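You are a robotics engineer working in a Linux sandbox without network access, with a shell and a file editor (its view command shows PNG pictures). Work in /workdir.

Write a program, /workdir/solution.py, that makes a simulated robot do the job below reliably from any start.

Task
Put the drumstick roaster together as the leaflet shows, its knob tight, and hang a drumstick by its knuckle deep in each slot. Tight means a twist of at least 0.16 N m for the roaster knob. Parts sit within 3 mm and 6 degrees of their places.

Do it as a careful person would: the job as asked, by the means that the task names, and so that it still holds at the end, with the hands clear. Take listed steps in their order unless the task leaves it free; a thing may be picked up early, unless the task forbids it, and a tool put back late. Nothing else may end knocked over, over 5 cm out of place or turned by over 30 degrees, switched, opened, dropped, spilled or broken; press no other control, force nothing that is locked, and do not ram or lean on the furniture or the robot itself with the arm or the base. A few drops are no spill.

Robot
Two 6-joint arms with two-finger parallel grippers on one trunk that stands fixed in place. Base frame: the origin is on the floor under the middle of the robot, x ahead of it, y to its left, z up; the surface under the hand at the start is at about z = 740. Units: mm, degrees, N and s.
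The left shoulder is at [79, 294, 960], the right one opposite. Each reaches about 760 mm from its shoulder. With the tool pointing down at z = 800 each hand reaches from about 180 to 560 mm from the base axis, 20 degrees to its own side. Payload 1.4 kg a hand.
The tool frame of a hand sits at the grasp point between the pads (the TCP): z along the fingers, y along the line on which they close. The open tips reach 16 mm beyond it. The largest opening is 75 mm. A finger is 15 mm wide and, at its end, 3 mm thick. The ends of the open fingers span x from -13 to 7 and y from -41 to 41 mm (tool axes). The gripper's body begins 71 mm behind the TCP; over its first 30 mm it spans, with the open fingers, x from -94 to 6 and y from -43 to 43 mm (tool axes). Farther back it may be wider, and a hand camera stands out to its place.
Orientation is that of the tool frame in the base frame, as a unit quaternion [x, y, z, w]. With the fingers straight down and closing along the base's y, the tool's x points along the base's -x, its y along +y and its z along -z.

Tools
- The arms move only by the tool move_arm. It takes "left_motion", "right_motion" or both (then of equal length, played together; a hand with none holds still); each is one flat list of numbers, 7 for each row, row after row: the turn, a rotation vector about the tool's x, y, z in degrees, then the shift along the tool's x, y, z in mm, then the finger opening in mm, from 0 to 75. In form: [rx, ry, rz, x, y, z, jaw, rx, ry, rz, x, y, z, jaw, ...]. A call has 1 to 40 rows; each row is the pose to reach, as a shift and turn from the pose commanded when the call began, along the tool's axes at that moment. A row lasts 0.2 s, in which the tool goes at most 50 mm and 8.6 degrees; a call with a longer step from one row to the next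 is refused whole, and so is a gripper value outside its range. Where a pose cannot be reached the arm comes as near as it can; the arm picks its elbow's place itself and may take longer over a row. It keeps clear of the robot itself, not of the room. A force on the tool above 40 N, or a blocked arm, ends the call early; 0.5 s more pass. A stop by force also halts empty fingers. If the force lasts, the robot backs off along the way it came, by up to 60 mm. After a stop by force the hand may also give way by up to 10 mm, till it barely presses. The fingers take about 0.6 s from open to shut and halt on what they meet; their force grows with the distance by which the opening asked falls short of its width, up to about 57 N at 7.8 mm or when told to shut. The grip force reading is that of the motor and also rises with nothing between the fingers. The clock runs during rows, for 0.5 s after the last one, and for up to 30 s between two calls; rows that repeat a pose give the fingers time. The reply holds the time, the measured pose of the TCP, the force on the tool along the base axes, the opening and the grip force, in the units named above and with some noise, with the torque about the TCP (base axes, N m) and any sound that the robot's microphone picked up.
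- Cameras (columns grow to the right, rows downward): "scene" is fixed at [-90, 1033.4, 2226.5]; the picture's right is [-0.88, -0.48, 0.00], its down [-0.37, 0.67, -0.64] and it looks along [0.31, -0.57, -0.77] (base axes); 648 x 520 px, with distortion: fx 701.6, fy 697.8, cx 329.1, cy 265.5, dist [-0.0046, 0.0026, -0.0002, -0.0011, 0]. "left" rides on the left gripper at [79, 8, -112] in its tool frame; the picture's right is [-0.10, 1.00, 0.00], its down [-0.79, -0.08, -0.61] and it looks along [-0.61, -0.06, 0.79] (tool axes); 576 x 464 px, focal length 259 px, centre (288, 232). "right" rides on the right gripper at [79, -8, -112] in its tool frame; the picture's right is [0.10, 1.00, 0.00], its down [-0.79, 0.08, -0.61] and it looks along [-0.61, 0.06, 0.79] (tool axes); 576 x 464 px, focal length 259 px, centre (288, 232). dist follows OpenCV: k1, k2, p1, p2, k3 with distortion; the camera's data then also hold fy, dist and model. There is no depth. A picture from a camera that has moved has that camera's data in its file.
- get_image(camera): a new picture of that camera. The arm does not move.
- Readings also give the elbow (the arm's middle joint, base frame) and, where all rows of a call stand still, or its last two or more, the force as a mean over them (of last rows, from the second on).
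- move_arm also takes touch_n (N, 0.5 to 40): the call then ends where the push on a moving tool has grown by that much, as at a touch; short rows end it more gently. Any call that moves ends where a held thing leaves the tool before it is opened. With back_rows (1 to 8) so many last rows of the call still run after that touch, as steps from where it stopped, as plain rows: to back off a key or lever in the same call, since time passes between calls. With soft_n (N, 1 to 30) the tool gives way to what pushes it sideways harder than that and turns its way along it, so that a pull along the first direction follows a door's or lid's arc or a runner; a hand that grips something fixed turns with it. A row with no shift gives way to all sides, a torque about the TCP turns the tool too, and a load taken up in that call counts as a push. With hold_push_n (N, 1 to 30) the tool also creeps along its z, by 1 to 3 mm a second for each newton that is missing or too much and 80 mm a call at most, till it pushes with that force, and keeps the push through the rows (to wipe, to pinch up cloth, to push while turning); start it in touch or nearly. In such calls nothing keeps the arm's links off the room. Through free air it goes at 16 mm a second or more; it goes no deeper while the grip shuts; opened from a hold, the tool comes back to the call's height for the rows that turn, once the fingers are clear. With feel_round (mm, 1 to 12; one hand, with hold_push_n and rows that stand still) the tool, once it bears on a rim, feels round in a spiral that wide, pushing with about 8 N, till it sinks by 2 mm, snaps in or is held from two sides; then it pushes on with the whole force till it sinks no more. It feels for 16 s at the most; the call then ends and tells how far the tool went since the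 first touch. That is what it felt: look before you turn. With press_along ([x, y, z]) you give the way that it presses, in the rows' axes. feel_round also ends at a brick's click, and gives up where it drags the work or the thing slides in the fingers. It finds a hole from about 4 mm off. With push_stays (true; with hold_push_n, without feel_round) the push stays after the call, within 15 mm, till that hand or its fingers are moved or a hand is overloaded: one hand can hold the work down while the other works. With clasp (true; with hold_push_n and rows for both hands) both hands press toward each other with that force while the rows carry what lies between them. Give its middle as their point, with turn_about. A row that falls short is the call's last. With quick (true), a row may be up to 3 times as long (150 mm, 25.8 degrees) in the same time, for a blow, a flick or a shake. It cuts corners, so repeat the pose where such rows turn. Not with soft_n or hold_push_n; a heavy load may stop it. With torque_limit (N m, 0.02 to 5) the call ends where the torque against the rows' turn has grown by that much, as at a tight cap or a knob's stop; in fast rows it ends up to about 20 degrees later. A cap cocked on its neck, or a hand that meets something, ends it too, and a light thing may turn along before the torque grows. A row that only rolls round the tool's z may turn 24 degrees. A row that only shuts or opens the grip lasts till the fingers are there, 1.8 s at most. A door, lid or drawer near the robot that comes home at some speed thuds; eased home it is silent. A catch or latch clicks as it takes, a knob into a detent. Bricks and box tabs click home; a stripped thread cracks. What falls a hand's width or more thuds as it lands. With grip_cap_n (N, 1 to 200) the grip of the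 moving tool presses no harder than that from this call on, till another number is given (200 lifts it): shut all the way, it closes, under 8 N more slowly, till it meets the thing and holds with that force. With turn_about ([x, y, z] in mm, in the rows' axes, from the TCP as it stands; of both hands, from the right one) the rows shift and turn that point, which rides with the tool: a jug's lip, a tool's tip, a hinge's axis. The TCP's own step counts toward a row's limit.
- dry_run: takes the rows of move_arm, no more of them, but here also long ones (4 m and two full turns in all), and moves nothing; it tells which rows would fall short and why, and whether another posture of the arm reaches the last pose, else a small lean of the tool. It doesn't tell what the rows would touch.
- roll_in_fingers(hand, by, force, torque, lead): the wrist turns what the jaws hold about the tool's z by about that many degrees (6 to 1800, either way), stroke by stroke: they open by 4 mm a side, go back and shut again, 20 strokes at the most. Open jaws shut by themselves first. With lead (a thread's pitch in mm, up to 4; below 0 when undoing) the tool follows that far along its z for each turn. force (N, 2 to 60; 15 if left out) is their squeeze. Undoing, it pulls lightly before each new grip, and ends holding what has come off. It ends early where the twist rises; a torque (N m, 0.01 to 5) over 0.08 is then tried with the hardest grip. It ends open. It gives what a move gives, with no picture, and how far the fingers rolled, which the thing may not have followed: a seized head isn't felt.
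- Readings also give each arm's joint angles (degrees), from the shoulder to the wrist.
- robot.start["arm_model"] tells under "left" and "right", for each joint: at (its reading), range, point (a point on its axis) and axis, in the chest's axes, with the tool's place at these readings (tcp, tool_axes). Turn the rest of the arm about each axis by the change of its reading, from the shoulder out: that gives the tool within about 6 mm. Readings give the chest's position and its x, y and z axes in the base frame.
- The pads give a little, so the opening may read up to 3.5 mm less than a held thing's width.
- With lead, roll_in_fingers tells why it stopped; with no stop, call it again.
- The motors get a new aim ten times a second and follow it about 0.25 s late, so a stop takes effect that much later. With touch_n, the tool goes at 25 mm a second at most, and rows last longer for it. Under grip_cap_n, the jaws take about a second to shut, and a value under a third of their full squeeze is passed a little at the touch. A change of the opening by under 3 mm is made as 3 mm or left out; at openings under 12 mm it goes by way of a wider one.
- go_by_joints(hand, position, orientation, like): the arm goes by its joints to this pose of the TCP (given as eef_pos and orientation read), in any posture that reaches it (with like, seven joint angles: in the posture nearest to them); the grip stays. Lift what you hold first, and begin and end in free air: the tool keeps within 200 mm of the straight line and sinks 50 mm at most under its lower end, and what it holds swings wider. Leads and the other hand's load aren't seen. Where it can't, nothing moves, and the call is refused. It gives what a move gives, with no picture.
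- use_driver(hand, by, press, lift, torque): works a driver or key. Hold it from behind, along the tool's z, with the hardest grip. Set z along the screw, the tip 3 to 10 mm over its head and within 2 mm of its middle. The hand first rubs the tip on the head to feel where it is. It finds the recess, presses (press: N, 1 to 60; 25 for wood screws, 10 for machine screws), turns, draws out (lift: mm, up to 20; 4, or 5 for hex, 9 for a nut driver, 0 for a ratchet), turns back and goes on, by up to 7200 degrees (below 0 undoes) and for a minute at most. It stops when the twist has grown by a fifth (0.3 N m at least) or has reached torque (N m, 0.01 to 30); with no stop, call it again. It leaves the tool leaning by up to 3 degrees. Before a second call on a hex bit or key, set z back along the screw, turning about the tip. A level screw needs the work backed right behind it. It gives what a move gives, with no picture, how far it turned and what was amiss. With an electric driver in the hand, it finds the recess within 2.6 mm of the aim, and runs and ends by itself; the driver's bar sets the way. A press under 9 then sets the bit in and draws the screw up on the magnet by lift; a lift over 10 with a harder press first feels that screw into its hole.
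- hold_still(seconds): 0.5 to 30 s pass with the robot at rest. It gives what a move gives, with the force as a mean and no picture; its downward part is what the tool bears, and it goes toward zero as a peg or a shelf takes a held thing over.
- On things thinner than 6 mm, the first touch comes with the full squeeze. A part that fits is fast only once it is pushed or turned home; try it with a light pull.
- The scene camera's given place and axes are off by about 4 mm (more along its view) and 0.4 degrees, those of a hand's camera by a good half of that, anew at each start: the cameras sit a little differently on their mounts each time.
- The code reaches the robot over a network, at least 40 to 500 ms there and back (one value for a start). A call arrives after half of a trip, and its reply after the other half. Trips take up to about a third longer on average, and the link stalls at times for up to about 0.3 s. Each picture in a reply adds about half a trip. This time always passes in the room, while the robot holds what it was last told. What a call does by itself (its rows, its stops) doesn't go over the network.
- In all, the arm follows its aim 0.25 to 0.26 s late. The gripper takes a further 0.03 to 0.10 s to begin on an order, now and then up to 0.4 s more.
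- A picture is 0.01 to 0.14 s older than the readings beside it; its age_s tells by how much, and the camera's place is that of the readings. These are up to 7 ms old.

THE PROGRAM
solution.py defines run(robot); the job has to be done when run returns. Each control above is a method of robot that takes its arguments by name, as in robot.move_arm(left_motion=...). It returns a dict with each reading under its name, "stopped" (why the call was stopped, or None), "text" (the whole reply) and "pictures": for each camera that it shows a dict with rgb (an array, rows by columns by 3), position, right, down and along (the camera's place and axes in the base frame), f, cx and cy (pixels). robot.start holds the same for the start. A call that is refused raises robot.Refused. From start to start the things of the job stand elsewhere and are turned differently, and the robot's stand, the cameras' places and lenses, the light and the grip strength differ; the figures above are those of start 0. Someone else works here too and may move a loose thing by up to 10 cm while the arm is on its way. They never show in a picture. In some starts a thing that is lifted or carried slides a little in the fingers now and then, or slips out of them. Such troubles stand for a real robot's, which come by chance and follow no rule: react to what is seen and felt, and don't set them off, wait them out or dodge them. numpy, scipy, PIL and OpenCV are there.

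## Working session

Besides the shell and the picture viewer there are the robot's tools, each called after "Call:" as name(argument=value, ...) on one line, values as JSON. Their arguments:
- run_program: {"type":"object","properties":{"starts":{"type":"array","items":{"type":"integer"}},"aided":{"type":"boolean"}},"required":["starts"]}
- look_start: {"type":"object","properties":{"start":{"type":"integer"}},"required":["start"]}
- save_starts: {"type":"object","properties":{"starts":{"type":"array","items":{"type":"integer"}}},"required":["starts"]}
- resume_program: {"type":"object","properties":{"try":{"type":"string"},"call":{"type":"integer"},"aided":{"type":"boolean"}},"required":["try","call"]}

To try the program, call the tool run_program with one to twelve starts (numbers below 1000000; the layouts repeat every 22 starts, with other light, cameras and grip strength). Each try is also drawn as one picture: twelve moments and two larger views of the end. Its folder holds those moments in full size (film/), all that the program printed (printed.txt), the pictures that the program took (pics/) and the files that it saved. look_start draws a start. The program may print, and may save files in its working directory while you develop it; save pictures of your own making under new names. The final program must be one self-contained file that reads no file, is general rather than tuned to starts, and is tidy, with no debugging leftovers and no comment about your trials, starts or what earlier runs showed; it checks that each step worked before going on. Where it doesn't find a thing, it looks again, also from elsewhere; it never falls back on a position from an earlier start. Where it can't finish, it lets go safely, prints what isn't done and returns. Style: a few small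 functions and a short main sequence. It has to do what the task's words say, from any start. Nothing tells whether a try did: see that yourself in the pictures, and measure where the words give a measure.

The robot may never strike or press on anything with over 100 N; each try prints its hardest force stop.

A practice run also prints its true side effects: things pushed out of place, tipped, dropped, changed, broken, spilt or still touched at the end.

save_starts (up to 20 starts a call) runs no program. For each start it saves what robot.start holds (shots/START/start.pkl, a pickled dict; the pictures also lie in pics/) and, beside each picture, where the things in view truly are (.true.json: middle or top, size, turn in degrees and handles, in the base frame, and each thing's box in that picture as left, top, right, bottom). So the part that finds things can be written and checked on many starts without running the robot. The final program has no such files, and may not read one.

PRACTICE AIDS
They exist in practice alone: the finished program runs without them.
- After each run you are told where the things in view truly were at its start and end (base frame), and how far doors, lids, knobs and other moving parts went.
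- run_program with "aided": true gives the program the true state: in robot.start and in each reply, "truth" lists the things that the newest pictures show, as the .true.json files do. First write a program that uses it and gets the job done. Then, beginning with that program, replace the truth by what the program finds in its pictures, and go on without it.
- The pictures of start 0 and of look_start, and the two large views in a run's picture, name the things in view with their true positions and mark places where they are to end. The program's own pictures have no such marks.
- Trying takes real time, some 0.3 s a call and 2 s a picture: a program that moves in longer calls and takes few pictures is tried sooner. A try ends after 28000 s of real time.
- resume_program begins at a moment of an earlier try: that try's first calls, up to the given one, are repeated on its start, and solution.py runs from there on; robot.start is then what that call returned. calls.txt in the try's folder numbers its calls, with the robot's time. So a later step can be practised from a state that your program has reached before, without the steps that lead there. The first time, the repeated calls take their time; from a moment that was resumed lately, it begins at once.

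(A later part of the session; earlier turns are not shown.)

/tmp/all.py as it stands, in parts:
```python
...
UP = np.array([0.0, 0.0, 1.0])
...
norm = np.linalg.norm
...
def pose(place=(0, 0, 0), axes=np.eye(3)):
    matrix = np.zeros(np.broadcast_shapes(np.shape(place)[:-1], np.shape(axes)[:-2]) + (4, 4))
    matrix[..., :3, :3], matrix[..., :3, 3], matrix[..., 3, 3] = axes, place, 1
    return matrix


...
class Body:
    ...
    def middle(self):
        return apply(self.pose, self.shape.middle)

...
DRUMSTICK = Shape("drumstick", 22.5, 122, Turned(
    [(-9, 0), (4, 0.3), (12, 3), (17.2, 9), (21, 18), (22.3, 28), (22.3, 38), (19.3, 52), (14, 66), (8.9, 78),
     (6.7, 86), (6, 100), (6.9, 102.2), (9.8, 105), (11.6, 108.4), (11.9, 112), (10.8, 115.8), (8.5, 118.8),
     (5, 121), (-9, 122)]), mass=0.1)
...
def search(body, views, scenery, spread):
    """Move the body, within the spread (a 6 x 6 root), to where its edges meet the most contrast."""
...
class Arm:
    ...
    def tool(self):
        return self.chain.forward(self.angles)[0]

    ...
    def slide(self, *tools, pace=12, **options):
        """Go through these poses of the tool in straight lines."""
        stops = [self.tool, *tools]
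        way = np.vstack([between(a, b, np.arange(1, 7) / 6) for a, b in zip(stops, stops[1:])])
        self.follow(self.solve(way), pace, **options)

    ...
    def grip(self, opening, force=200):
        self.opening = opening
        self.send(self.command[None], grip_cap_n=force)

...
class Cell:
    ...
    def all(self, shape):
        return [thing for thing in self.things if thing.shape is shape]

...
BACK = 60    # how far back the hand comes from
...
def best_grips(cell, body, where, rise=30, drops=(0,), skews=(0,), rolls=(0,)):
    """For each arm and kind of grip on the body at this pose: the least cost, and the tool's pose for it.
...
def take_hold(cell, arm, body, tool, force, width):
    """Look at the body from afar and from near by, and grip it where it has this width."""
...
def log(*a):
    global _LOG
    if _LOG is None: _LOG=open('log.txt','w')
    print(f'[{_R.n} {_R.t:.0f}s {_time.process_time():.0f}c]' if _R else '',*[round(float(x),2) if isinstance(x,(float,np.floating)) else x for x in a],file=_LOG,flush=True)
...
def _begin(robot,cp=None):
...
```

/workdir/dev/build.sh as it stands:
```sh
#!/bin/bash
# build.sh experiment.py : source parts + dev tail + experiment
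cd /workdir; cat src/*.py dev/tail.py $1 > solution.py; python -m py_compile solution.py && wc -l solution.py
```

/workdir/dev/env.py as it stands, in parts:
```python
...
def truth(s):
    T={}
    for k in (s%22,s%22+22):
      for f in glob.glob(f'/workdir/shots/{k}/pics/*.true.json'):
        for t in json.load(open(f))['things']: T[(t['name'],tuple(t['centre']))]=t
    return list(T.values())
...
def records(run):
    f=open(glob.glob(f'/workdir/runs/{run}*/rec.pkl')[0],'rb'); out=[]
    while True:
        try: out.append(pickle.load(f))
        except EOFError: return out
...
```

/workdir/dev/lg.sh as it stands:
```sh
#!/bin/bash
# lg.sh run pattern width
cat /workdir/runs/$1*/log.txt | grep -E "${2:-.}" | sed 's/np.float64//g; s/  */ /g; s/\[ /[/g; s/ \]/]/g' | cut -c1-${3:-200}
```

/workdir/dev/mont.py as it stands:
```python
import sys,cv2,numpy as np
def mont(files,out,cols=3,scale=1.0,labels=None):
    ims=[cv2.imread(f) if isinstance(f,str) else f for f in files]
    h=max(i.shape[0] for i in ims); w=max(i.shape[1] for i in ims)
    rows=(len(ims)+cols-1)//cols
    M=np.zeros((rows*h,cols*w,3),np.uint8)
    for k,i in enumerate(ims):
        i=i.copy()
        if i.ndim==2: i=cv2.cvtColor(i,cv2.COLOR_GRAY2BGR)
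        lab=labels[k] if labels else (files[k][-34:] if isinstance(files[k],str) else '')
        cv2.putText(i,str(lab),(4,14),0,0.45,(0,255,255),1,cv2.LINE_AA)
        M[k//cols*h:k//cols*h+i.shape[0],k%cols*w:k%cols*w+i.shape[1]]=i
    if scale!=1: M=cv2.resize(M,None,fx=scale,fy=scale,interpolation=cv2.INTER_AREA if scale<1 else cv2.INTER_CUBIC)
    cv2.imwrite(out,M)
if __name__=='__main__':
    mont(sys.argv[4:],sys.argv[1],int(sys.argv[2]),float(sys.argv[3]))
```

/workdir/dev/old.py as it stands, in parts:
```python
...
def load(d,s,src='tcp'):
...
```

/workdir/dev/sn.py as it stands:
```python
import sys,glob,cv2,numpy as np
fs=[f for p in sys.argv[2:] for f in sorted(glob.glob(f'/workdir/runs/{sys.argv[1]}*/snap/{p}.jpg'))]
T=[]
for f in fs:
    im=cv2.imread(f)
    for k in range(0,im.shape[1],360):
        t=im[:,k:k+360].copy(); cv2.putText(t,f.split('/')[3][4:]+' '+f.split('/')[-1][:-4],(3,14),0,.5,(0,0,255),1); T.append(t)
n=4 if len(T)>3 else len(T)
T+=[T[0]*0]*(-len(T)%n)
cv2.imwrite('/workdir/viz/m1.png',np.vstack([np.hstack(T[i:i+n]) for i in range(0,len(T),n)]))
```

```bash
cd /workdir/dev && cat > t64.py <<'E'
import re,glob,numpy as np
rows=[]
for f in sorted(glob.glob('/workdir/runs/0*/log.txt')):
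    cur=None
    for l in open(f):
        m=re.search(r'HANG slot (\d) lean ([\d.]+)',l)
        if m: cur=dict(run=f.split('/')[3],slot=int(m[1]),lean=float(m[2]),n=0,call=l.split()[0][1:],deep=[],h=[],jump=0); rows.append(cur); continue
        if cur is None: continue
        m=re.search(r'mouth .* hold \[(.*)\]',l)
        if m: cur['hold']=np.array(m[1].split(),float)
        m=re.search(r'slid (\d+) ([-\d.]+) ([-\d.]+)',l)
        if m: cur['n']+=1; cur['h'].append(float(m[3])); cur['slid']=float(m[2])
        m=re.search(r'deep ([-\d.]+) lean ([-\d.]+)',l)
        if m: cur['deep'].append(float(m[1])); cur['wl']=float(m[2])
        m=re.search(r'locate drumstick ([\d.]+) \[(.*)\]',l)
        if m and cur['n']>len(cur['deep']): cur['jump']=max(cur['jump'],np.linalg.norm(np.array(m[2].split(),float)[:3]))
        if 'HUNG' in l or 'TROUBLE' in l: cur=None
rows=[r for r in rows if 'hold' in r]
H=np.array([r['hold'] for r in rows]); print(len(rows),'hold mean',H.mean(0).round(1),'sd',H.std(0).round(1),np.percentile(H[:,2],[0,5,25,50,75,95,100]))
print('pushes',np.bincount([r['n'] for r in rows]),'jumps',np.percentile([r['jump'] for r in rows],[50,75,90,95,99,100]).round(1),'h',np.percentile([r['h'][0] for r in rows],[0,5,50,95,100]))
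for r in rows:
    if r['n']>2 or r['jump']>7 or r['hold'][2]<4.5: print(r['run'],r['call'],'slot',r['slot'],'lean',r['lean'],'hold',r['hold'],'deep',r['deep'],'h',r['h'][:2],'jump',round(r['jump'],1),'wl',r.get('wl'))
E
python t64.py
```

```text
196 hold mean [-1.  -0.1  7.6] sd [1.8 0.4 1.9] [ 1.64    4.72    6.465   7.43    8.6275 10.3325 15.2   ]
pushes [  0 191   2   1   1   1] jumps [ 1.   1.8  3.4  4.3  6.3 12.3] h [2.86   3.6675 5.64   7.5925 9.42  ]
037_start65 659 slot 7 lean 22.5 hold [-5.24 -0.4   4.18] deep [66.54] h [7.58] jump 0.5 wl 1.23
037_start71 550 slot 4 lean 30.0 hold [-4.72 -0.14  2.57] deep [84.52, 74.12, 73.68, 66.1] h [6.55, 6.71] jump 1.5 wl 1.07
037_start71 608 slot 2 lean 22.5 hold [2.12 0.5  3.06] deep [65.39] h [5.96] jump 3.6 wl 1.68
037_start72 409 slot 0 lean 22.5 hold [2.77 0.16 4.15] deep [63.67] h [5.34] jump 1.0 wl 0.28
040_start74 630 slot 2 lean 30.0 hold [1.76 0.41 1.64] deep [65.09] h [6.85] jump 0.4 wl 0.73
042_start84 511 slot 2 lean 22.5 hold [ 2.   -0.73  3.19] deep [65.79] h [6.21] jump 0.7 wl 0.6
042_start92 715 slot 6 lean 30.0 hold [-1.55 -0.04  9.74] deep [60.76] h [6.09] jump 12.3 wl 0.45
042_start92 759 slot 7 lean 30.0 hold [ 1.75 -0.49  4.22] deep [64.97] h [5.54] jump 3.1 wl 0.57
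042_start92 804 slot 3 lean 30.0 hold [1.08 0.77 3.33] deep [72.51, 72.48, 72.37, 72.79, 72.99] h [2.86, 4.44] jump 3.4 wl 3.93
042_start92 1033 slot 3 lean 45.0 hold [-1.36  0.24  3.49] deep [88.39, 87.29, 65.75] h [6.99, 7.56] jump 2.7 wl 1.15
```

```bash
cd /workdir/dev && cat > t65.py <<'E'
from env import *
R=records('042_start92')
for n in (0,794,1088,1306,1384):
    for m in range(n,n+5):
        if m<len(R) and R[m][2].get('truth'):
            T=[t for t in R[m][2]['truth'] if 'drum' in t['name']]; t=min(T,key=lambda t:t['centre'][2]*1000-t['centre'][0]+t['centre'][1]*.3); print(m,{k:v for k,v in t.items() if k not in('box',)}); break
for n in (802,803,816,817,828,831,834,837,840,843,848,849,1096,1153,1154,1256,1259,1260,1261,1262):
    name,k,r=R[n]; s='left' if 'left_motion' in k else 'right'
    print(n,name,s,{a:b for a,b in k.items() if 'motion' not in a},r.get(s+'_grip_width'),r.get(s+'_gripper_force'),r.get(s+'_wrist_force'),r.get(s+'_torque'))
print(R[840][2]['text'])
E
python t65.py | cut -c1-330
```

```text
0 {'name': 'chicken drumstick', 'centre': [667.0, 212.0, 762.0], 'size': [45.0, 43.0, 122.0], 'yaw': -14.0, 'tilt': 97, 'foot_top_z': [726.0, 798.0]}
794 {'name': 'chicken drumstick', 'centre': [667.0, 212.0, 762.0], 'size': [45.0, 43.0, 122.0], 'yaw': -14.0, 'tilt': 97, 'foot_top_z': [726.0, 798.0]}
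1088 {'name': 'chicken drumstick', 'centre': [427.0, -466.0, 758.0], 'size': [45.0, 43.0, 122.0], 'yaw': -41.0, 'tilt': 97, 'foot_top_z': [720.0, 796.0]}
1306 {'name': 'chicken drumstick', 'centre': [432.0, 14.0, 757.0], 'size': [45.0, 43.0, 122.0], 'yaw': -92.0, 'tilt': 97, 'foot_top_z': [719.0, 795.0]}
1384 {'name': 'chicken drumstick', 'centre': [485.0, -153.0, 855.0], 'size': [45.0, 43.0, 122.0], 'yaw': -147.0, 'tilt': 0, 'foot_top_z': [794.0, 916.0]}
802 move_arm left {} 56.0 0.1 [0.9, -0.3, -0.3] [-0.03, -0.03, -0.03]
803 move_arm left {'grip_cap_n': 18} 40.0 14.6 [-1.5, -1.2, 0.1] [0.0, -0.01, -0.01]
816 move_arm right {} 55.0 0.1 [2.0, 0.2, -0.2] [0.03, -0.02, 0.0]
817 move_arm right {'grip_cap_n': 25} 21.2 24.3 [0.0, -0.6, -0.8] [0.06, 0.04, -0.07]
828 move_arm right {} 19.9 22.4 [-0.5, 1.5, -0.8] [-0.03, 0.01, -0.01]
831 move_arm right {} 19.9 22.3 [-1.0, 1.8, -0.4] [-0.01, 0.0, 0.05]
834 move_arm right {} 19.8 22.2 [-0.5, 1.1, -0.3] [0.04, -0.01, -0.03]
837 move_arm right {} 19.8 22.0 [0.9, 3.6, 0.7] [-0.03, 0.04, 0.03]
840 move_arm right {} 19.8 21.9 [-2.0, 2.6, -0.9] [0.0, 0.04, 0.02]
843 move_arm right {} 19.8 21.8 [-2.0, -1.0, -1.4] [0.04, -0.04, 0.01]
848 move_arm right {'touch_n': 15} 19.8 22.0 [0.7, 0.6, 0.3] [0.03, 0.01, 0.02]
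849 move_arm right {} 19.8 21.4 [-0.4, -0.5, -0.6] [0.04, -0.05, 0.02]
1096 move_arm right {'grip_cap_n': 18} 39.6 13.8 [-0.9, 0.5, -0.1] [-0.04, -0.03, 0.0]
1153 move_arm right {'grip_cap_n': 18} 39.4 14.4 [1.8, -1.2, -0.2] [0.0, 0.03, -0.03]
1154 move_arm right {'grip_cap_n': 200} 56.4 0.0 [0.5, -0.8, -0.8] [0.0, -0.01, -0.03]
1256 move_arm right {'grip_cap_n': 18} 39.6 13.9 [-1.7, -0.3, -0.5] [0.04, 0.01, -0.01]
1259 get_image right {'camera': 'right'} None None None None
1260 move_arm right {} 39.4 15.1 [0.2, 0.4, -0.3] [0.01, 0.01, -0.03]
1261 move_arm right {'grip_cap_n': 200} 56.4 0.2 [0.0, 0.2, 0.1] [-0.01, 0.02, 0.02]
1262 move_arm right {} 56.4 0.1 [-0.5, 0.1, -1.0] [0.0, 0.01, 0.02]
time: 1930.2
left_eef_pos: [364.6, 102.4, 940.5]
left_orientation: [0.38, 0.788, -0.304, 0.378]
left_wrist_force: [0.4, 0.1, -0.2]
left_torque: [-0.03, -0.04, -0.01]
left_grip_width: 57.5
left_gripper_force: 0.2
left_joint angles: [18.2, -5.7, 0.0, 134.8, 3.0, 52.1, -15.9]
left_elbow: [54.0, 302.0, 1223.0]
right_eef_pos: [378.8, -93.3, 925.3]
right_orientation: [-0.24, 0.924, 0.154, 0.255]
right_wrist_force: [-2.0, 2.6, -0.9]
right_torque: [0.0, 0.04, 0.02]
right_grip_width: 19.8
right_gripper_force: 21.9
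right_joint angles: [28.6, 5.2, 0.0, 115.9, 25.5, 80.5, 2.4]
right_elbow: [98.0, -278.8, 1222.9]
right joints allow a turn about the tool's z of: [120.0, -120.0]
chest position: [0.0, 0.1, 960.1]
chest axes: [[1.0, 0.0, 0.0], [0.0, 1.0, -0.0001], [0.0, 0.0001, 1.0]]
```

```bash
cd /workdir && sed -n '1150,1157p' runs/042_start92/calls.txt | cut -c1-120; printf 'def run(robot):\n    robot.hold_still(seconds=0.5)\n' > solution.py
```

```text
1150 2760.3 s move_arm
1151 2762.2 s move_arm
1152 2764.0 s move_arm
1153 2766.3 s move_arm
1154 2767.3 s move_arm
1155 2769.8 s move_arm
1156 2771.5 s hold_still
1157 2773.2 s hold_still
```

Call:
resume_program(try="042_start92", call=1152)

```text
start 92: the program ran to its end; ended at 2765 s after 1 calls; force stops 0; side effects: dr leg7 broken; picture: runs/043_start92/film.png
truly, at the start (base frame, mm): roaster pan middle [499.0, -90.0, 758.0], turned -94.0 degrees; roaster post middle [524.0, -552.0, 830.0], turned 103.0 degrees; smoke cup middle [441.0, -575.0, 756.0], turned -67.0 degrees; smoke cup lid middle [333.0, -214.0, 750.0], turned 98.0 degrees; spacer tube middle [427.0, -297.0, 775.0], turned -76.0 degrees; slotted wheel middle [550.0, -330.0, 761.0], turned -90.0 degrees; chicken drumstick middle [445.0, 319.0, 762.0], turned 168.0 degrees; chicken drumstick middle [511.0, 330.0, 762.0], turned -9.0 degrees; chicken drumstick middle [577.0, 341.0, 762.0], turned 164.0 degrees; chicken drumstick middle [643.0, 352.0, 762.0], turned -10.0 degrees; chicken drumstick middle [468.0, 179.0, 762.0], turned 169.0 degrees; chicken drumstick middle [534.0, 190.0, 762.0], turned -16.0 degrees; chicken drumstick middle [600.0, 201.0, 762.0], turned 171.0 degrees; chicken drumstick middle [667.0, 212.0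, 762.0], turned -14.0 degrees; roaster knob middle [424.0, -479.0, 753.0], turned 179.0 degrees; sheet pan middle [556.0, 266.0, 746.0], turned -81.0 degrees
truly, at the end (base frame, mm): roaster pan middle [417.0, -142.0, 758.0], turned -98.0 degrees; slotted wheel middle [418.0, -143.0, 906.0], turned -98.0 degrees; chicken drumstick middle [426.0, -78.0, 855.0], turned -58.0 degrees; chicken drumstick middle [472.0, -104.0, 855.0], turned -118.0 degrees; chicken drumstick middle [485.0, -153.0, 856.0], turned -146.0 degrees; chicken drumstick middle [459.0, -196.0, 856.0], turned -104.0 degrees; chicken drumstick middle [353.0, -135.0, 855.0], turned -121.0 degrees; chicken drumstick middle [366.0, -185.0, 855.0], turned -92.0 degrees; chicken drumstick middle [377.0, -91.0, 855.0], turned -4.0 degrees; chicken drumstick middle [394.0, -549.0, 758.0], turned -126.0 degrees; roaster knob middle [418.0, -143.0, 929.0], turned -145.0 degrees; post holder middle [570.0, -470.0, 759.0], turned -90.0 degrees; sheet pan middle [556.0, 266.0, 746.0], turned -81.0 degrees
```

```bash
cd /workdir && cat solution.py
```

```text
def run(robot):
    robot.hold_still(seconds=0.5)
```

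Call:
resume_program(try="042_start92", call=827)

```text
start 92: the program ran to its end; ended at 1901 s after 1 calls; force stops 0; side effects: dr leg8 is still touched; picture: runs/044_start92/film.png
truly, at the start (base frame, mm): roaster pan middle [499.0, -90.0, 758.0], turned -94.0 degrees; roaster post middle [524.0, -552.0, 830.0], turned 103.0 degrees; smoke cup middle [441.0, -575.0, 756.0], turned -67.0 degrees; smoke cup lid middle [333.0, -214.0, 750.0], turned 98.0 degrees; spacer tube middle [427.0, -297.0, 775.0], turned -76.0 degrees; slotted wheel middle [550.0, -330.0, 761.0], turned -90.0 degrees; chicken drumstick middle [445.0, 319.0, 762.0], turned 168.0 degrees; chicken drumstick middle [511.0, 330.0, 762.0], turned -9.0 degrees; chicken drumstick middle [577.0, 341.0, 762.0], turned 164.0 degrees; chicken drumstick middle [643.0, 352.0, 762.0], turned -10.0 degrees; chicken drumstick middle [468.0, 179.0, 762.0], turned 169.0 degrees; chicken drumstick middle [534.0, 190.0, 762.0], turned -16.0 degrees; chicken drumstick middle [600.0, 201.0, 762.0], turned 171.0 degrees; chicken drumstick middle [667.0, 212.0, 762.0], turned -14.0 degrees; roaster knob middle [424.0, -479.0, 753.0], turned 179.0 degrees; sheet pan middle [556.0, 266.0, 746.0], turned -81.0 degrees
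truly, at the end (base frame, mm): roaster pan middle [417.0, -142.0, 758.0], turned -98.0 degrees; smoke cup middle [416.0, -143.0, 796.0], turned -2.0 degrees; smoke cup lid middle [416.0, -143.0, 816.0], turned 103.0 degrees; slotted wheel middle [417.0, -142.0, 906.0], turned -102.0 degrees; chicken drumstick middle [429.0, -77.0, 856.0], turned -63.0 degrees; chicken drumstick middle [473.0, -107.0, 855.0], turned -123.0 degrees; chicken drumstick middle [482.0, -157.0, 855.0], turned -151.0 degrees; chicken drumstick middle [453.0, -197.0, 855.0], turned -109.0 degrees; chicken drumstick middle [352.0, -128.0, 856.0], turned -125.0 degrees; chicken drumstick middle [361.0, -179.0, 855.0], turned -97.0 degrees; chicken drumstick middle [398.0, -214.0, 855.0], turned -64.0 degrees; chicken drumstick middle [361.0, -56.0, 865.0], turned -81.0 degrees; roaster knob middle [417.0, -142.0, 929.0], turned -147.0 degrees; sheet pan middle [556.0, 266.0, 746.0], turned -81.0 degrees; wheel rest middle [550.0, -330.0, 746.0], turned -90.0 degrees
```

```bash
cd /workdir/dev && ./lg.sh 042_start92 '.' 150 | awk '{n=substr($1,2)+0} (n>=954 && n<=982) || (n>=1020 && n<=1085)' | grep -v 'twin\|true: wheel\|locate slotted\|CHECK\|AGAIN\|NOW\|let go\|in slot' | cut -d' ' -f1,4- ; cat > t65.py <<'E'
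from env import *
R=records('042_start92')
for n in [*range(893,919),*range(962,967),*range(979,986),*range(1030,1034),*range(1043,1084)]:
    name,k,r=R[n]; s='left' if 'left_motion' in k else 'right'
    if name=='move_arm': print(n,s[0],len(k[s+'_motion'])//7,k[s+'_motion'][-1],k.get('grip_cap_n',''),'w',r.get(s+'_grip_width'),r.get(s+'_gripper_force'),'F',round(norm(r.get(s+'_wrist_force'))),end=' | ')
E
python t65.py
```

```text
[954 PLAN drumstick right 3.03 tool z [-0. 0. -1.] at [380.22 -406.48 760.93] None
[957 locate drumstick 0.78 [-1.57 -0.11 -0.25 0.08 -0.01 0.13]
[957 true: stick [394.0, -395.0, 757.0] err [-15.21 -11.57 3.6] tilt 97/97.7 yaw 28/-83
[959 locate drumstick 0.69 [1.78 0.72 -0.41 0.17 0.08 -0.44]
[959 true: stick [394.0, -395.0, 757.0] err [-13.91 -10.88 3.] tilt 97/97.9 yaw 28/-83
[965 gripped 41.3 15.0 [-0.53 0.2 0.28 0.05 -0.07 -0.67]
[966 HANG slot 3 lean 45.0
[967 meeting 70 2.18 21.3 [496.93 192.02 919.72] [33. 72. -47. 16. 59. -56.] [-10. 12. 52. -47. -6. -20.] tilt 33.53
[970 locate drumstick 0.54 [0.23 1.46 0.62 0.07 0.05 0.01]
[970 true: stick [527.0, 183.0, 890.0] err [2.94 -10.75 -1.23] tilt 34/33.9 yaw 114/-86
[975 locate drumstick 0.41 [0.1 1.12 -0.38 0.32 0.07 0.12]
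[975 true: stick [526.0, 183.0, 889.0] err [4.06 -9.96 -0.45] tilt 34/33.6 yaw 115/-86
[976 TROUBLE the drumstick isn't where it should be [('hang_one', 2073), ('hand_over', 1958), ('locate', 1158), ('check', 1143)]
[980 locate drumstick 0.6 [0.03 1.62 -1.4 -0.23 -0.13 -0.5]
[980 true: stick [433.0, -599.0, 809.0] err [-17.87 -11.99 -1.22] tilt 97/96.5 yaw 62/-51
[981 put down [-3.1 1.11 0.89 0.17 0.05 -0.45]
[1020 PLAN drumstick right 2.92 tool z [0.18 -0.2 -0.96] at [413.36 -608.45 759.24] None
[1023 locate drumstick 0.7 [-1.98 0.06 -0.89 -0.16 -0.1 -0.27]
[1023 true: stick [431.0, -597.0, 757.0] err [-19.82 -11.6 1.55] tilt 97/96.8 yaw 64/-50
[1025 locate drumstick 0.65 [-0.15 0.27 -0.01 0.01 -0.01 0.1]
[1025 true: stick [431.0, -597.0, 757.0] err [-19.89 -11.27 1.53] tilt 97/96.8 yaw 64/-50
[1032 gripped 41.3 14.3 [-1.03 1.94 -0.45 0.27 0.06 0.04]
[1033 HANG slot 3 lean 45.0
[1034 meeting 70 3.45 23.04 [501.18 129.58 1037.51] [26. 43. -8. -15. 59. -41.] [-22. 2. 24. 4. 16. -55.] tilt 40.16
[1037 locate drumstick 0.5 [3.91 -0.58 1.91 -4.5 -1.16 -1.41]
[1037 true: stick [527.0, 118.0, 999.0] err [5.38 -8.38 -0.44] tilt 45/44.8 yaw 94/-107
[1042 locate drumstick 0.53 [0.54 0.14 -0.36 0.31 -0.07 0.22]
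[1042 true: stick [527.0, 119.0, 999.0] err [5.72 -9.55 -0.63] tilt 45/44.5 yaw 93/-107
[1046 gripped 20.5 24.2 [0.43 0.01 -1.93 0.07 0.15 0.02]
[1054 locate drumstick 0.47 [-4.6 3.67 0.69 1.33 2.09 -0.03]
[1054 true: stick [349.0, -49.0, 874.0] err [-3.32 -5.01 0.19] tilt 1/2.8 yaw -1/161
[1058 mouth [-0.85 -0.09 -2.97 0.16 0.17 -0.08] hold [-2.51 -0.35 5.53]
[1059 slid 4 76.79 6.99
[1061 locate drumstick 0.47 [-0.95 1.39 0.46 0.05 0.24 0.]
[1061 true: stick [367.0, -82.0, 866.0] err [-4.6 -6.21 0.69] tilt 3/3.6 yaw -2/160
[1061 deep 88.39 lean 2.95
[1064 locate drumstick 0.51 [-0.2 0.37 0.08 0.59 0.59 -0.01]
[1064 true: stick [357.0, -64.0, 869.0] err [-3.62 -4.83 1.45] tilt 3/4.6 yaw -2/160
[1066 mouth [-0.87 0.18 -1.1 0.19 0.18 0.04] hold [-2.5 0.18 4.93]
[1067 slid 6 76.8 7.56
[1069 locate drumstick 0.45 [-0.42 2.64 0.03 0.5 -0.03 -0.03]
[1069 true: stick [367.0, -83.0, 866.0] err [-4.01 -4.38 0.75] tilt 3/4.0 yaw -4/160
[1069 deep 87.29 lean 2.93
[1072 locate drumstick 0.47 [-0.22 1.61 0.29 0.76 0.23 -0.02]
[1072 true: stick [360.0, -65.0, 870.0] err [-4.61 -3.49 1.26] tilt 3/3.8 yaw -2/161
[1076 mouth [0.98 1.05 0.63 0.04 0.02 0.01] hold [-1.36 0.24 3.49]
[1077 slid 8 62.38 8.4
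[1079 locate drumstick 0.38 [-0.05 0.9 0.64 0.29 0.37 -0.01]
[1079 true: stick [380.0, -94.0, 868.0] err [-4.6 -4.57 0.85] tilt 2/1.8 yaw -4/160
[1079 deep 65.75 lean 1.15
[1079 askew -1.97
[1085 locate drumstick 0.48 [-1.44 -0.46 -1.51 0. -0.25 0.]
[1085 true: stick [377.0, -91.0, 855.0] err [-3.95 -4.97 3.5] tilt 0/0.3 yaw -4/-9
[1085 HUNG 3 67.25 [-1.44 -0.46 -1.51 0. -0.25 0.]
[1085 PLAN drumstick right 9.26 tool z [0.1 0.08 -0.99] at [413.55 -475.62 758.67] [[0.24 0.96 -0.12]
893 r 6 45.5  w 45.8 0.0 F 1 | 894 r 10 45.5  w 45.8 0.0 F 0 | 895 r 6 45.5  w 45.8 0.1 F 3 | 896 r 6 45.5  w 45.8 0.1 F 2 | 897 r 6 45.5  w 45.8 0.0 F 2 | 898 r 1 0.0 25 w 20.5 21.3 F 3 | 899 r 17 0.0  w 20.5 21.3 F 1 | 900 r 7 0.0  w 20.5 20.9 F 1 | 903 r 5 0.0  w 20.5 20.8 F 2 | 904 r 10 0.0  w 20.5 21.0 F 3 | 905 r 10 0.0  w 20.5 22.3 F 1 | 906 r 10 0.0  w 20.5 21.3 F 1 | 907 r 29 0.0  w 20.5 21.3 F 2 | 910 r 8 0.0  w 20.5 20.9 F 1 | 913 r 16 0.0  w 20.5 21.7 F 2 | 915 r 12 0.0  w 20.5 21.5 F 0 | 916 r 4 0.0  w 20.5 21.4 F 1 | 917 r 1 37.5 200 w 37.4 0.1 F 1 | 918 r 9 37.5  w 37.4 0.1 F 1 | 962 r 10 56.0  w 56.0 0.0 F 2 | 963 r 6 56.0  w 56.0 0.1 F 0 | 964 r 6 56.0  w 56.0 0.0 F 1 | 965 r 1 0.0 18 w 41.3 15.0 F 2 | 966 r 9 0.0  w 41.3 14.7 F 2 | 979 r 35 0.0  w 41.3 14.7 F 1 | 981 r 13 0.0  w 41.3 14.6 F 3 | 982 r 4 0.0  w 41.3 15.0 F 2 | 983 r 1 58.3 200 w 58.2 0.0 F 1 | 984 r 9 58.3  w 58.2 0.1 F 1 | 985 l 16 55.0  w 55.0 0.1 F 2 | 1030 r 6 56.0  w 56.0 0.0 F 1 | 1031 r 6 56.0  w 56.0 0.1 F 1 | 1032 r 1 0.0 18 w 41.3 14.3 F 1 | 1033 r 9 0.0  w 41.2 14.7 F 2 | 1043 l 4 55.0  w 55.0 0.0 F 3 | 1044 l 6 55.0  w 55.0 0.0 F 1 | 1045 l 6 55.0  w 55.0 0.1 F 1 | 1046 l 1 0.0 25 w 20.5 24.2 F 1 | 1047 r 4 0.0  w 41.7 16.7 F 1 | 1048 r 1 58.7 200 w 58.8 0.2 F 1 | 1049 r 9 58.7  w 58.8 0.2 F 1 | 1050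 r 29 58.7  w 58.8 0.2 F 1 | 1051 l 22 0.0  w 20.2 22.0 F 1 | 1052 r 16 58.7  w 58.8 0.0 F 1 | 1055 l 4 0.0  w 20.2 22.1 F 1 | 1056 l 10 0.0  w 20.2 22.8 F 1 | 1057 l 10 0.0  w 20.2 22.4 F 2 | 1058 l 10 0.0  w 20.2 21.5 F 0 | 1059 l 29 0.0  w 19.9 21.3 F 8 | 1062 l 5 0.0  w 20.0 21.5 F 4 | 1065 l 3 0.0  w 19.9 22.0 F 4 | 1066 l 10 0.0  w 19.9 21.4 F 1 | 1067 l 30 0.0  w 19.6 24.2 F 6 | 1070 l 5 0.0  w 19.6 23.9 F 2 | 1073 l 3 0.0  w 19.6 23.9 F 2 | 1074 l 10 0.0  w 19.6 24.1 F 1 | 1075 l 10 0.0  w 19.6 23.7 F 1 | 1076 l 10 0.0  w 19.6 24.4 F 1 | 1077 l 31 0.0  w 19.5 23.4 F 2 | 1080 l 6 0.0  w 19.5 23.6 F 5 | 1081 l 4 0.0  w 19.5 23.6 F 3 | 1082 l 1 36.5 200 w 36.5 0.1 F 1 | 1083 l 9 36.5  w 36.5 0.0 F 2 | 
```

```bash
cd /workdir/dev && grep -l "DRUMSTICK" e*.py x*.py; cat > e62.py <<'E'
CP='/workdir/runs/042_start85/cp_38.pkl'
def run(robot):
    cell=_begin(robot,CP); arm=cell.left
    sticks=sorted(cell.all(DRUMSTICK),key=lambda b:(b.middle[1]<140,b.middle[0]))
    tests=[(18,200,25),(18,18,25),(22,22,2),(25,25,2),(29,29,2),(34,34,2),(42,42,2),(200,200,2)]
    for k,(b,(cap,opencap,n)) in enumerate(zip(sticks,tests)):
        try:
            c,t=best_grips(cell,b,b.pose); tool=t[0,c[0].argmin()]
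            take_hold(cell,arm,b,tool,18,44); out=[]
            for i in range(n):
                arm.grip(56,opencap); arm.grip(0,cap); out.append((arm.width,_R.last['left_gripper_force']))
            print('leg',k+1,b.middle.round(),cap,opencap,out[:2],out[-1],max(o[1] for o in out))
            arm.held=None; arm.grip(56,opencap); arm.slide(arm.tool@pose(-BACK*UP))
        except Trouble as e: print('leg',k+1,e)
E
ls ../runs/042_start85/cp_3?.pkl; ./build.sh dev/e62.py
```

```text
e1.py
e60.py
../runs/042_start85/cp_38.pkl
2285 solution.py
```

Call:
resume_program(try="042_start85", call=38)

```text
start 85: the program ran to its end; ended at 502 s after 225 calls; force stops 0; side effects: dr leg8 broken; picture: runs/045_start85/film.png
truly, at the start (base frame, mm): roaster pan middle [453.0, -179.0, 758.0], turned -97.0 degrees; roaster post middle [472.0, -606.0, 838.0], turned -94.0 degrees; smoke cup middle [350.0, -414.0, 756.0], turned -95.0 degrees; smoke cup lid middle [319.0, -510.0, 750.0], turned -172.0 degrees; spacer tube middle [289.0, -227.0, 775.0], turned -86.0 degrees; slotted wheel middle [500.0, -430.0, 761.0], turned -90.0 degrees; chicken drumstick middle [413.0, 216.0, 762.0], turned 159.0 degrees; chicken drumstick middle [480.0, 217.0, 762.0], turned -18.0 degrees; chicken drumstick middle [547.0, 217.0, 762.0], turned 155.0 degrees; chicken drumstick middle [614.0, 218.0, 762.0], turned -19.0 degrees; chicken drumstick middle [414.0, 74.0, 762.0], turned 160.0 degrees; chicken drumstick middle [481.0, 75.0, 762.0], turned -25.0 degrees; chicken drumstick middle [548.0, 75.0, 762.0], turned 163.0 degrees; chicken drumstick middle [615.0, 76.0, 762.0], turned -23.0 degrees; roaster knob middle [295.0, -619.0, 753.0], turned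 -23.0 degrees; wheel rest middle [500.0, -430.0, 746.0], turned -90.0 degrees
truly, at the end (base frame, mm): roaster pan middle [453.0, -179.0, 758.0], turned -97.0 degrees; roaster post middle [472.0, -606.0, 838.0], turned -94.0 degrees; smoke cup middle [350.0, -414.0, 756.0], turned -95.0 degrees; smoke cup lid middle [319.0, -510.0, 750.0], turned -172.0 degrees; spacer tube middle [289.0, -227.0, 775.0], turned -86.0 degrees; slotted wheel middle [500.0, -430.0, 761.0], turned -90.0 degrees; chicken drumstick middle [412.0, 215.0, 762.0], turned 160.0 degrees; chicken drumstick middle [479.0, 220.0, 762.0], turned -21.0 degrees; chicken drumstick middle [546.0, 216.0, 762.0], turned 157.0 degrees; chicken drumstick middle [415.0, 73.0, 762.0], turned 159.0 degrees; chicken drumstick middle [482.0, 75.0, 762.0], turned -25.0 degrees; chicken drumstick middle [546.0, 75.0, 762.0], turned 163.0 degrees; chicken drumstick middle [604.0, 78.0, 759.0], turned -7.0 degrees; roaster knob middle [295.0, -619.0, 753.0], turned -23.0 degrees; sheet pan middle [514.0, 146.0, 746.0], turned -89.0 degrees; post holder middle [434.0, -623.0, 759.0], turned -66.0 degrees
leg 1 [418. 216. 765.] 18 200 [(41.8, 15.4), (41.8, 14.1)] (41.8, 14.1) 16.7
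leg 2 [483. 220. 765.] 18 18 [(42.0, 14.9), (42.0, 14.4)] (41.8, 14.5) 16.7
leg 3 [552. 217. 766.] 22 22 [(41.8, 17.0), (42.0, 16.1)] (42.0, 16.1) 17.0
leg 4 [618. 222. 764.] 25 25 [(39.8, 22.2), (39.8, 22.8)] (39.8, 22.8) 22.8
leg 5 [419.  74. 765.] 29 29 [(40.3, 26.2), (40.3, 25.7)] (40.3, 25.7) 26.2
leg 6 [487.  77. 764.] 34 34 [(40.6, 29.6), (40.3, 30.9)] (40.3, 30.9) 30.9
leg 7 [552.  76. 763.] 42 42 [(39.8, 34.6), (39.4, 36.1)] (39.4, 36.1) 36.1
leg 8 [620.  80. 764.] 200 200 [(33.4, 50.8), (31.4, 58.1)] (31.4, 58.1) 58.1
```

```bash
cd /workdir && cat > dev/replay.py <<'E'
import pickle
def run(robot):
    f=open('/workdir/runs/042_start92/rec.pkl','rb'); n=-1
    while n<LAST:
        name,k,r=pickle.load(f); n+=1
        if n>827 and name!='get_image':
            q=getattr(robot,name)(**k)
            if q['stopped']: print(n,q['stopped'])
    print(n,q['left_eef_pos'],r.get('left_eef_pos'),q['right_eef_pos'],r.get('right_eef_pos'))
E
(echo LAST=1083; cat dev/replay.py) > solution.py
```

```text
(no output)
```

Call:
resume_program(try="042_start92", call=827)

```text
start 92: the program ran to its end; ended at 2387 s after 169 calls; force stops 0; side effects: none; picture: runs/046_start92/film.png
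truly, at the start (base frame, mm): roaster pan middle [499.0, -90.0, 758.0], turned -94.0 degrees; roaster post middle [524.0, -552.0, 830.0], turned 103.0 degrees; smoke cup middle [441.0, -575.0, 756.0], turned -67.0 degrees; smoke cup lid middle [333.0, -214.0, 750.0], turned 98.0 degrees; spacer tube middle [427.0, -297.0, 775.0], turned -76.0 degrees; slotted wheel middle [550.0, -330.0, 761.0], turned -90.0 degrees; chicken drumstick middle [445.0, 319.0, 762.0], turned 168.0 degrees; chicken drumstick middle [511.0, 330.0, 762.0], turned -9.0 degrees; chicken drumstick middle [577.0, 341.0, 762.0], turned 164.0 degrees; chicken drumstick middle [643.0, 352.0, 762.0], turned -10.0 degrees; chicken drumstick middle [468.0, 179.0, 762.0], turned 169.0 degrees; chicken drumstick middle [534.0, 190.0, 762.0], turned -16.0 degrees; chicken drumstick middle [600.0, 201.0, 762.0], turned 171.0 degrees; chicken drumstick middle [667.0, 212.0, 762.0], turned -14.0 degrees; roaster knob middle [424.0, -479.0, 753.0], turned 179.0 degrees; sheet pan middle [556.0, 266.0, 746.0], turned -81.0 degrees
truly, at the end (base frame, mm): roaster pan middle [417.0, -142.0, 758.0], turned -98.0 degrees; smoke cup middle [417.0, -144.0, 796.0], turned 0.0 degrees; smoke cup lid middle [417.0, -144.0, 816.0], turned 105.0 degrees; spacer tube middle [419.0, -143.0, 862.0], turned -29.0 degrees; slotted wheel middle [418.0, -143.0, 906.0], turned -97.0 degrees; chicken drumstick middle [425.0, -77.0, 855.0], turned -57.0 degrees; chicken drumstick middle [471.0, -103.0, 856.0], turned -117.0 degrees; chicken drumstick middle [485.0, -152.0, 856.0], turned -145.0 degrees; chicken drumstick middle [460.0, -195.0, 856.0], turned -103.0 degrees; chicken drumstick middle [352.0, -136.0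, 855.0], turned -120.0 degrees; chicken drumstick middle [367.0, -185.0, 855.0], turned -91.0 degrees; chicken drumstick middle [359.0, -81.0, 855.0], turned -70.0 degrees; chicken drumstick middle [425.0, -467.0, 758.0], turned -44.0 degrees; roaster knob middle [418.0, -143.0, 929.0], turned -145.0 degrees; wheel rest middle [550.0, -330.0, 746.0], turned -90.0 degrees; sheet pan middle [556.0, 266.0, 746.0], turned -81.0 degrees
1083 [376.1, -41.3, 957.2] [373.9, -41.1, 957.2] [214.9, -161.7, 1031.1] [215.3, -161.6, 1030.5]
```

```bash
cd /workdir/dev && python - <<'E'
from env import *
for s in (4,7,18): print(s,[t['size'] for t in truth(s) if 'drum' in t['name']][:8])
E
for r in 042_start84 042_start86 042_start113; do ./lg.sh $r 'TROUBLE' 170; done; ./lg.sh 042_start84 '.' 150 | grep -B3 'TROUBLE' | grep -v TROUBLE; ./lg.sh 042_start92 '.' 150 | grep -B3 '^.610.*TROUBLE' | grep -v TROUBLE
```

```text
4 [[45.0, 43.0, 122.0], [45.0, 43.0, 122.0], [45.0, 43.0, 122.0], [45.0, 43.0, 122.0], [45.0, 43.0, 122.0], [45.0, 43.0, 122.0], [45.0, 43.0, 122.0], [45.0, 43.0, 122.0]]
7 [[45.0, 43.0, 122.0], [45.0, 43.0, 122.0], [45.0, 43.0, 122.0], [45.0, 43.0, 122.0], [45.0, 43.0, 122.0], [45.0, 43.0, 122.0], [45.0, 43.0, 122.0], [45.0, 43.0, 122.0]]
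18 [[45.0, 43.0, 122.0], [45.0, 43.0, 122.0], [45.0, 43.0, 122.0], [45.0, 43.0, 122.0], [45.0, 43.0, 122.0], [45.0, 43.0, 122.0], [45.0, 43.0, 122.0], [45.0, 43.0, 122.0]]
[198 490s 151c] TROUBLE the roaster post isn't where it should be [('fit_part', 1691), ('thread_on', 1712), ('check', 1143)]
[247 617s 168c] TROUBLE the slotted wheel isn't where it should be [('fit_part', 1677), ('fetch', 1584), ('take_hold', 1557), ('locate', 1158), ('check', 1143)]
[673 1814s 246c] TROUBLE the drumstick isn't where it should be [('hang_one', 2074), ('slide_in', 1999), ('push_in', 2022), ('sight_slot', 1981), ('locate', 1158), ('chec
[759 2066s 283c] TROUBLE the drumstick isn't where it should be [('hang_one', 2074), ('slide_in', 1999), ('push_in', 2022), ('sight_slot', 1981), ('locate', 1158), ('chec
[248 510s 151c] TROUBLE the right arm was stopped: stopped in row 17 (right hand): the held thing left the tool; the commanded pose is now the measured one [('<lambda>', 
[283 576s 158c] TROUBLE the right arm was stopped: stopped in row 19 (right hand): the held thing left the tool; the commanded pose is now the measured one [('<lambda>', 
[193 478s 151c] true: wheel [409.0, -188.0, 954.0] err [-10.5 -21.19 2.76] tilt 1/1.6 yaw -90/87 | post [504.0, -159.0, 838.0] err [-8.18 -24.33 -0.72
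[197 487s 151c] both [('wheel', 0.54), (' post', 0.01)] [0.06 0.25 -0.37 0.12 -0.01 -0.01] [-0.01 -0. 0. 0. -0. 0.] view [0.47 0.16 -0.08]
[197 487s 151c] true: wheel [504.0, -156.0, 948.0] err [-8.65 -26.3 0.57] tilt 0/1.2 yaw -90/87 | post [504.0, -159.0, 838.0] err [-8.19 -24.33 -0.72]
--
[245 612s 167c] true: wheel [377.0, -621.0, 749.0] err [-38.42 -17.69 0.82] tilt 0/0.4 yaw -136/41
[247 617s 168c] locate slotted wheel 0.32 [0.01 -0.38 -0.35 -0.02 0.02 -0.04]
[247 617s 168c] true: wheel [339.0, -535.0, 749.0] err [-0.41 -104.07 0.47] tilt 0/0.4 yaw -136/41
--
[672 1804s 241c] twin 0.66 [3.15 3.4 -0.81 -0.23 -0.39 0.2]
[672 1804s 246c] locate drumstick 0.3 [0.03 0.05 -0.16 -0.24 0.08 0.]
[672 1804s 246c] true: stick [496.0, -255.0, 865.0] err [-16.68 -22.91 1.5] tilt 3/0.3 yaw 172/8
--
[758 2056s 277c] twin 0.7 [3.64 2.88 -0.5 -0.2 -0.38 0.]
[758 2056s 283c] locate drumstick 0.28 [-0.17 -0.18 -0.84 0.84 -0.9 0.01]
[758 2056s 283c] true: stick [497.0, -254.0, 866.0] err [-18.04 -24.73 -0.51] tilt 3/1.3 yaw -165/29
[607 1387s 270c] meeting 40 1.73 32.27 [468.33 69. 921.86] [-10. 27. 41. -34. -49. 43.] [35. 35. -5. 14. 19. 20.] tilt 32.59
[610 1395s 272c] locate drumstick 0.35 [-3.13 1.62 1.01 5.44 3.11 2.37]
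[610 1395s 272c] true: stick [473.0, 111.0, 870.0] err [2.09 -9.84 -1.28] tilt 38/38.7 yaw -72/127
```

```bash
cd /workdir/dev && for r in 042_start86 042_start113 042_start92; do ./lg.sh $r '.' 140 | grep -B4 -m1 'TROUBLE' | grep -v 'TROUBLE\|STOP'; done; python sn.py 042_start84 0193_both 0197_both 0672_locate 0758_locate; cp ../viz/m1.png ../viz/m0.png; python sn.py 042_start92 0610_locate 0975_locate 1259_locate; python -c "
import cv2,numpy as np
cv2.imwrite('/workdir/viz/a.png',np.vstack([cv2.imread('/workdir/viz/m0.png'),cv2.imread('/workdir/viz/m1.png')]))"
```

```text
[241 495s 151c] locate roaster pan 0.55 [2.09 -3.37 0.8 0.04 -0.14 -0.59]
[241 495s 151c] true: r pan [534.0, -41.0, 758.0] err [-2.52 11.76 -0.07] tilt 0/0.3 yaw 85/86
[247 506s 151c] gripped 6.5 50.2 [0.76 1.5 1.97 0.02 -0.55 1.01]
[276 560s 158c] locate roaster pan 0.71 [-0.98 0.25 0.87 0.06 0.05 -0.55]
[276 560s 158c] true: r pan [461.0, -142.0, 758.0] err [3.87 9.25 2.36] tilt 0/0.2 yaw -88/93
[282 572s 158c] gripped 6.8 52.3 [0.7 0.03 0.21 0.39 -0.31 1.26]
[75 167s 170c] locate smoke cup 0.46 [-0.21 0.02 0.68 -0.11 0.11 0.]
[75 167s 170c] true: e cup [441.0, -575.0, 756.0] err [-16.93 -12.16 0.38] tilt 0/1.2 yaw -67/0
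[82 180s 170c] gripped 54.3 50.7 [-0.46 -0.34 -0.71 -0.07 -0.13 0.15]
```

View /workdir/viz/a.png

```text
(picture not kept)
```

```bash
cd /workdir/dev && for d in ../runs/0{37,40,41,42}*; do echo -n "$(basename $d | cut -c10-): "; grep -h "both \[('wheel'" $d/log.txt | sed -E "s/.*\('wheel', ([0-9.]+)\), \(' post', ([0-9.]+)\).*/\1\/\2/" | tr '\n' ' '; echo; done | paste - - | column -t -s$'\t' | cut -c1-150; cat > t66.py <<'E'
import re,glob,numpy as np
S={'hand':[],'out':[],'push':[],'rel':[]}
for f in sorted(glob.glob('/workdir/runs/0*/log.txt')):
    st=None; L=open(f).read().split('\n')
    for i,l in enumerate(L):
        if 'HANG slot' in l: st='hand'
        elif 'gripped' in l and st=='hand': st='out'
        elif ' slid ' in l: st='push'
        elif 'askew' in l: st='rel'
        elif 'HUNG' in l or 'TROUBLE' in l: st=None
        m=re.search(r'locate drumstick ([\d.]+) \[(.*)\]',l)
        if m and st: S[st].append((float(m[1]),np.linalg.norm(np.array(m[2].split(),float)[:3]),f.split('/')[3],l.split()[0]))
for k,v in S.items():
    s=np.array([x[0] for x in v]); print(k,len(v),'support',np.percentile(s,[0,1,5,25,50]).round(2),'low:',[(x[0],round(float(x[1])),x[2][-2:],x[3][1:]) for x in sorted(v)[:7]])
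E
python t66.py
```

```text
hand 398 support [0.16 0.48 0.53 0.59 0.64] low: [(0.16, 51, '97', '531'), (0.35, 4, '92', '610'), (0.41, 1, '92', '975'), (0.48, 2, '81', '491'), (0.48, 3, '86', '690'), (0.48, 4, '75', '607'), (0.5, 2, '81', '535')]
out 197 support [0.42 0.43 0.49 0.55 0.59] low: [(0.42, 1, '92', '733'), (0.43, 0, '66', '800'), (0.43, 7, '92', '687'), (0.45, 3, '67', '624'), (0.46, 5, '97', '1002'), (0.47, 0, '92', '1336'), (0.47, 4, '92', '825')]
push 213 support [0.28 0.33 0.42 0.49 0.54] low: [(0.28, 1, '84', '758'), (0.3, 0, '84', '672'), (0.33, 13, '92', '909'), (0.34, 5, '92', '694'), (0.36, 0, '92', '540'), (0.36, 3, '73', '616'), (0.38, 1, '92', '1079')]
rel 194 support [0.43 0.45 0.52 0.56 0.6 ] low: [(0.43, 5, '92', '700'), (0.45, 2, '13', '633'), (0.45, 2, '67', '544'), (0.48, 1, '84', '849'), (0.48, 2, '92', '546'), (0.48, 2, '92', '1085'), (0.48, 3, '76', '459')]bash: column: command not found
```

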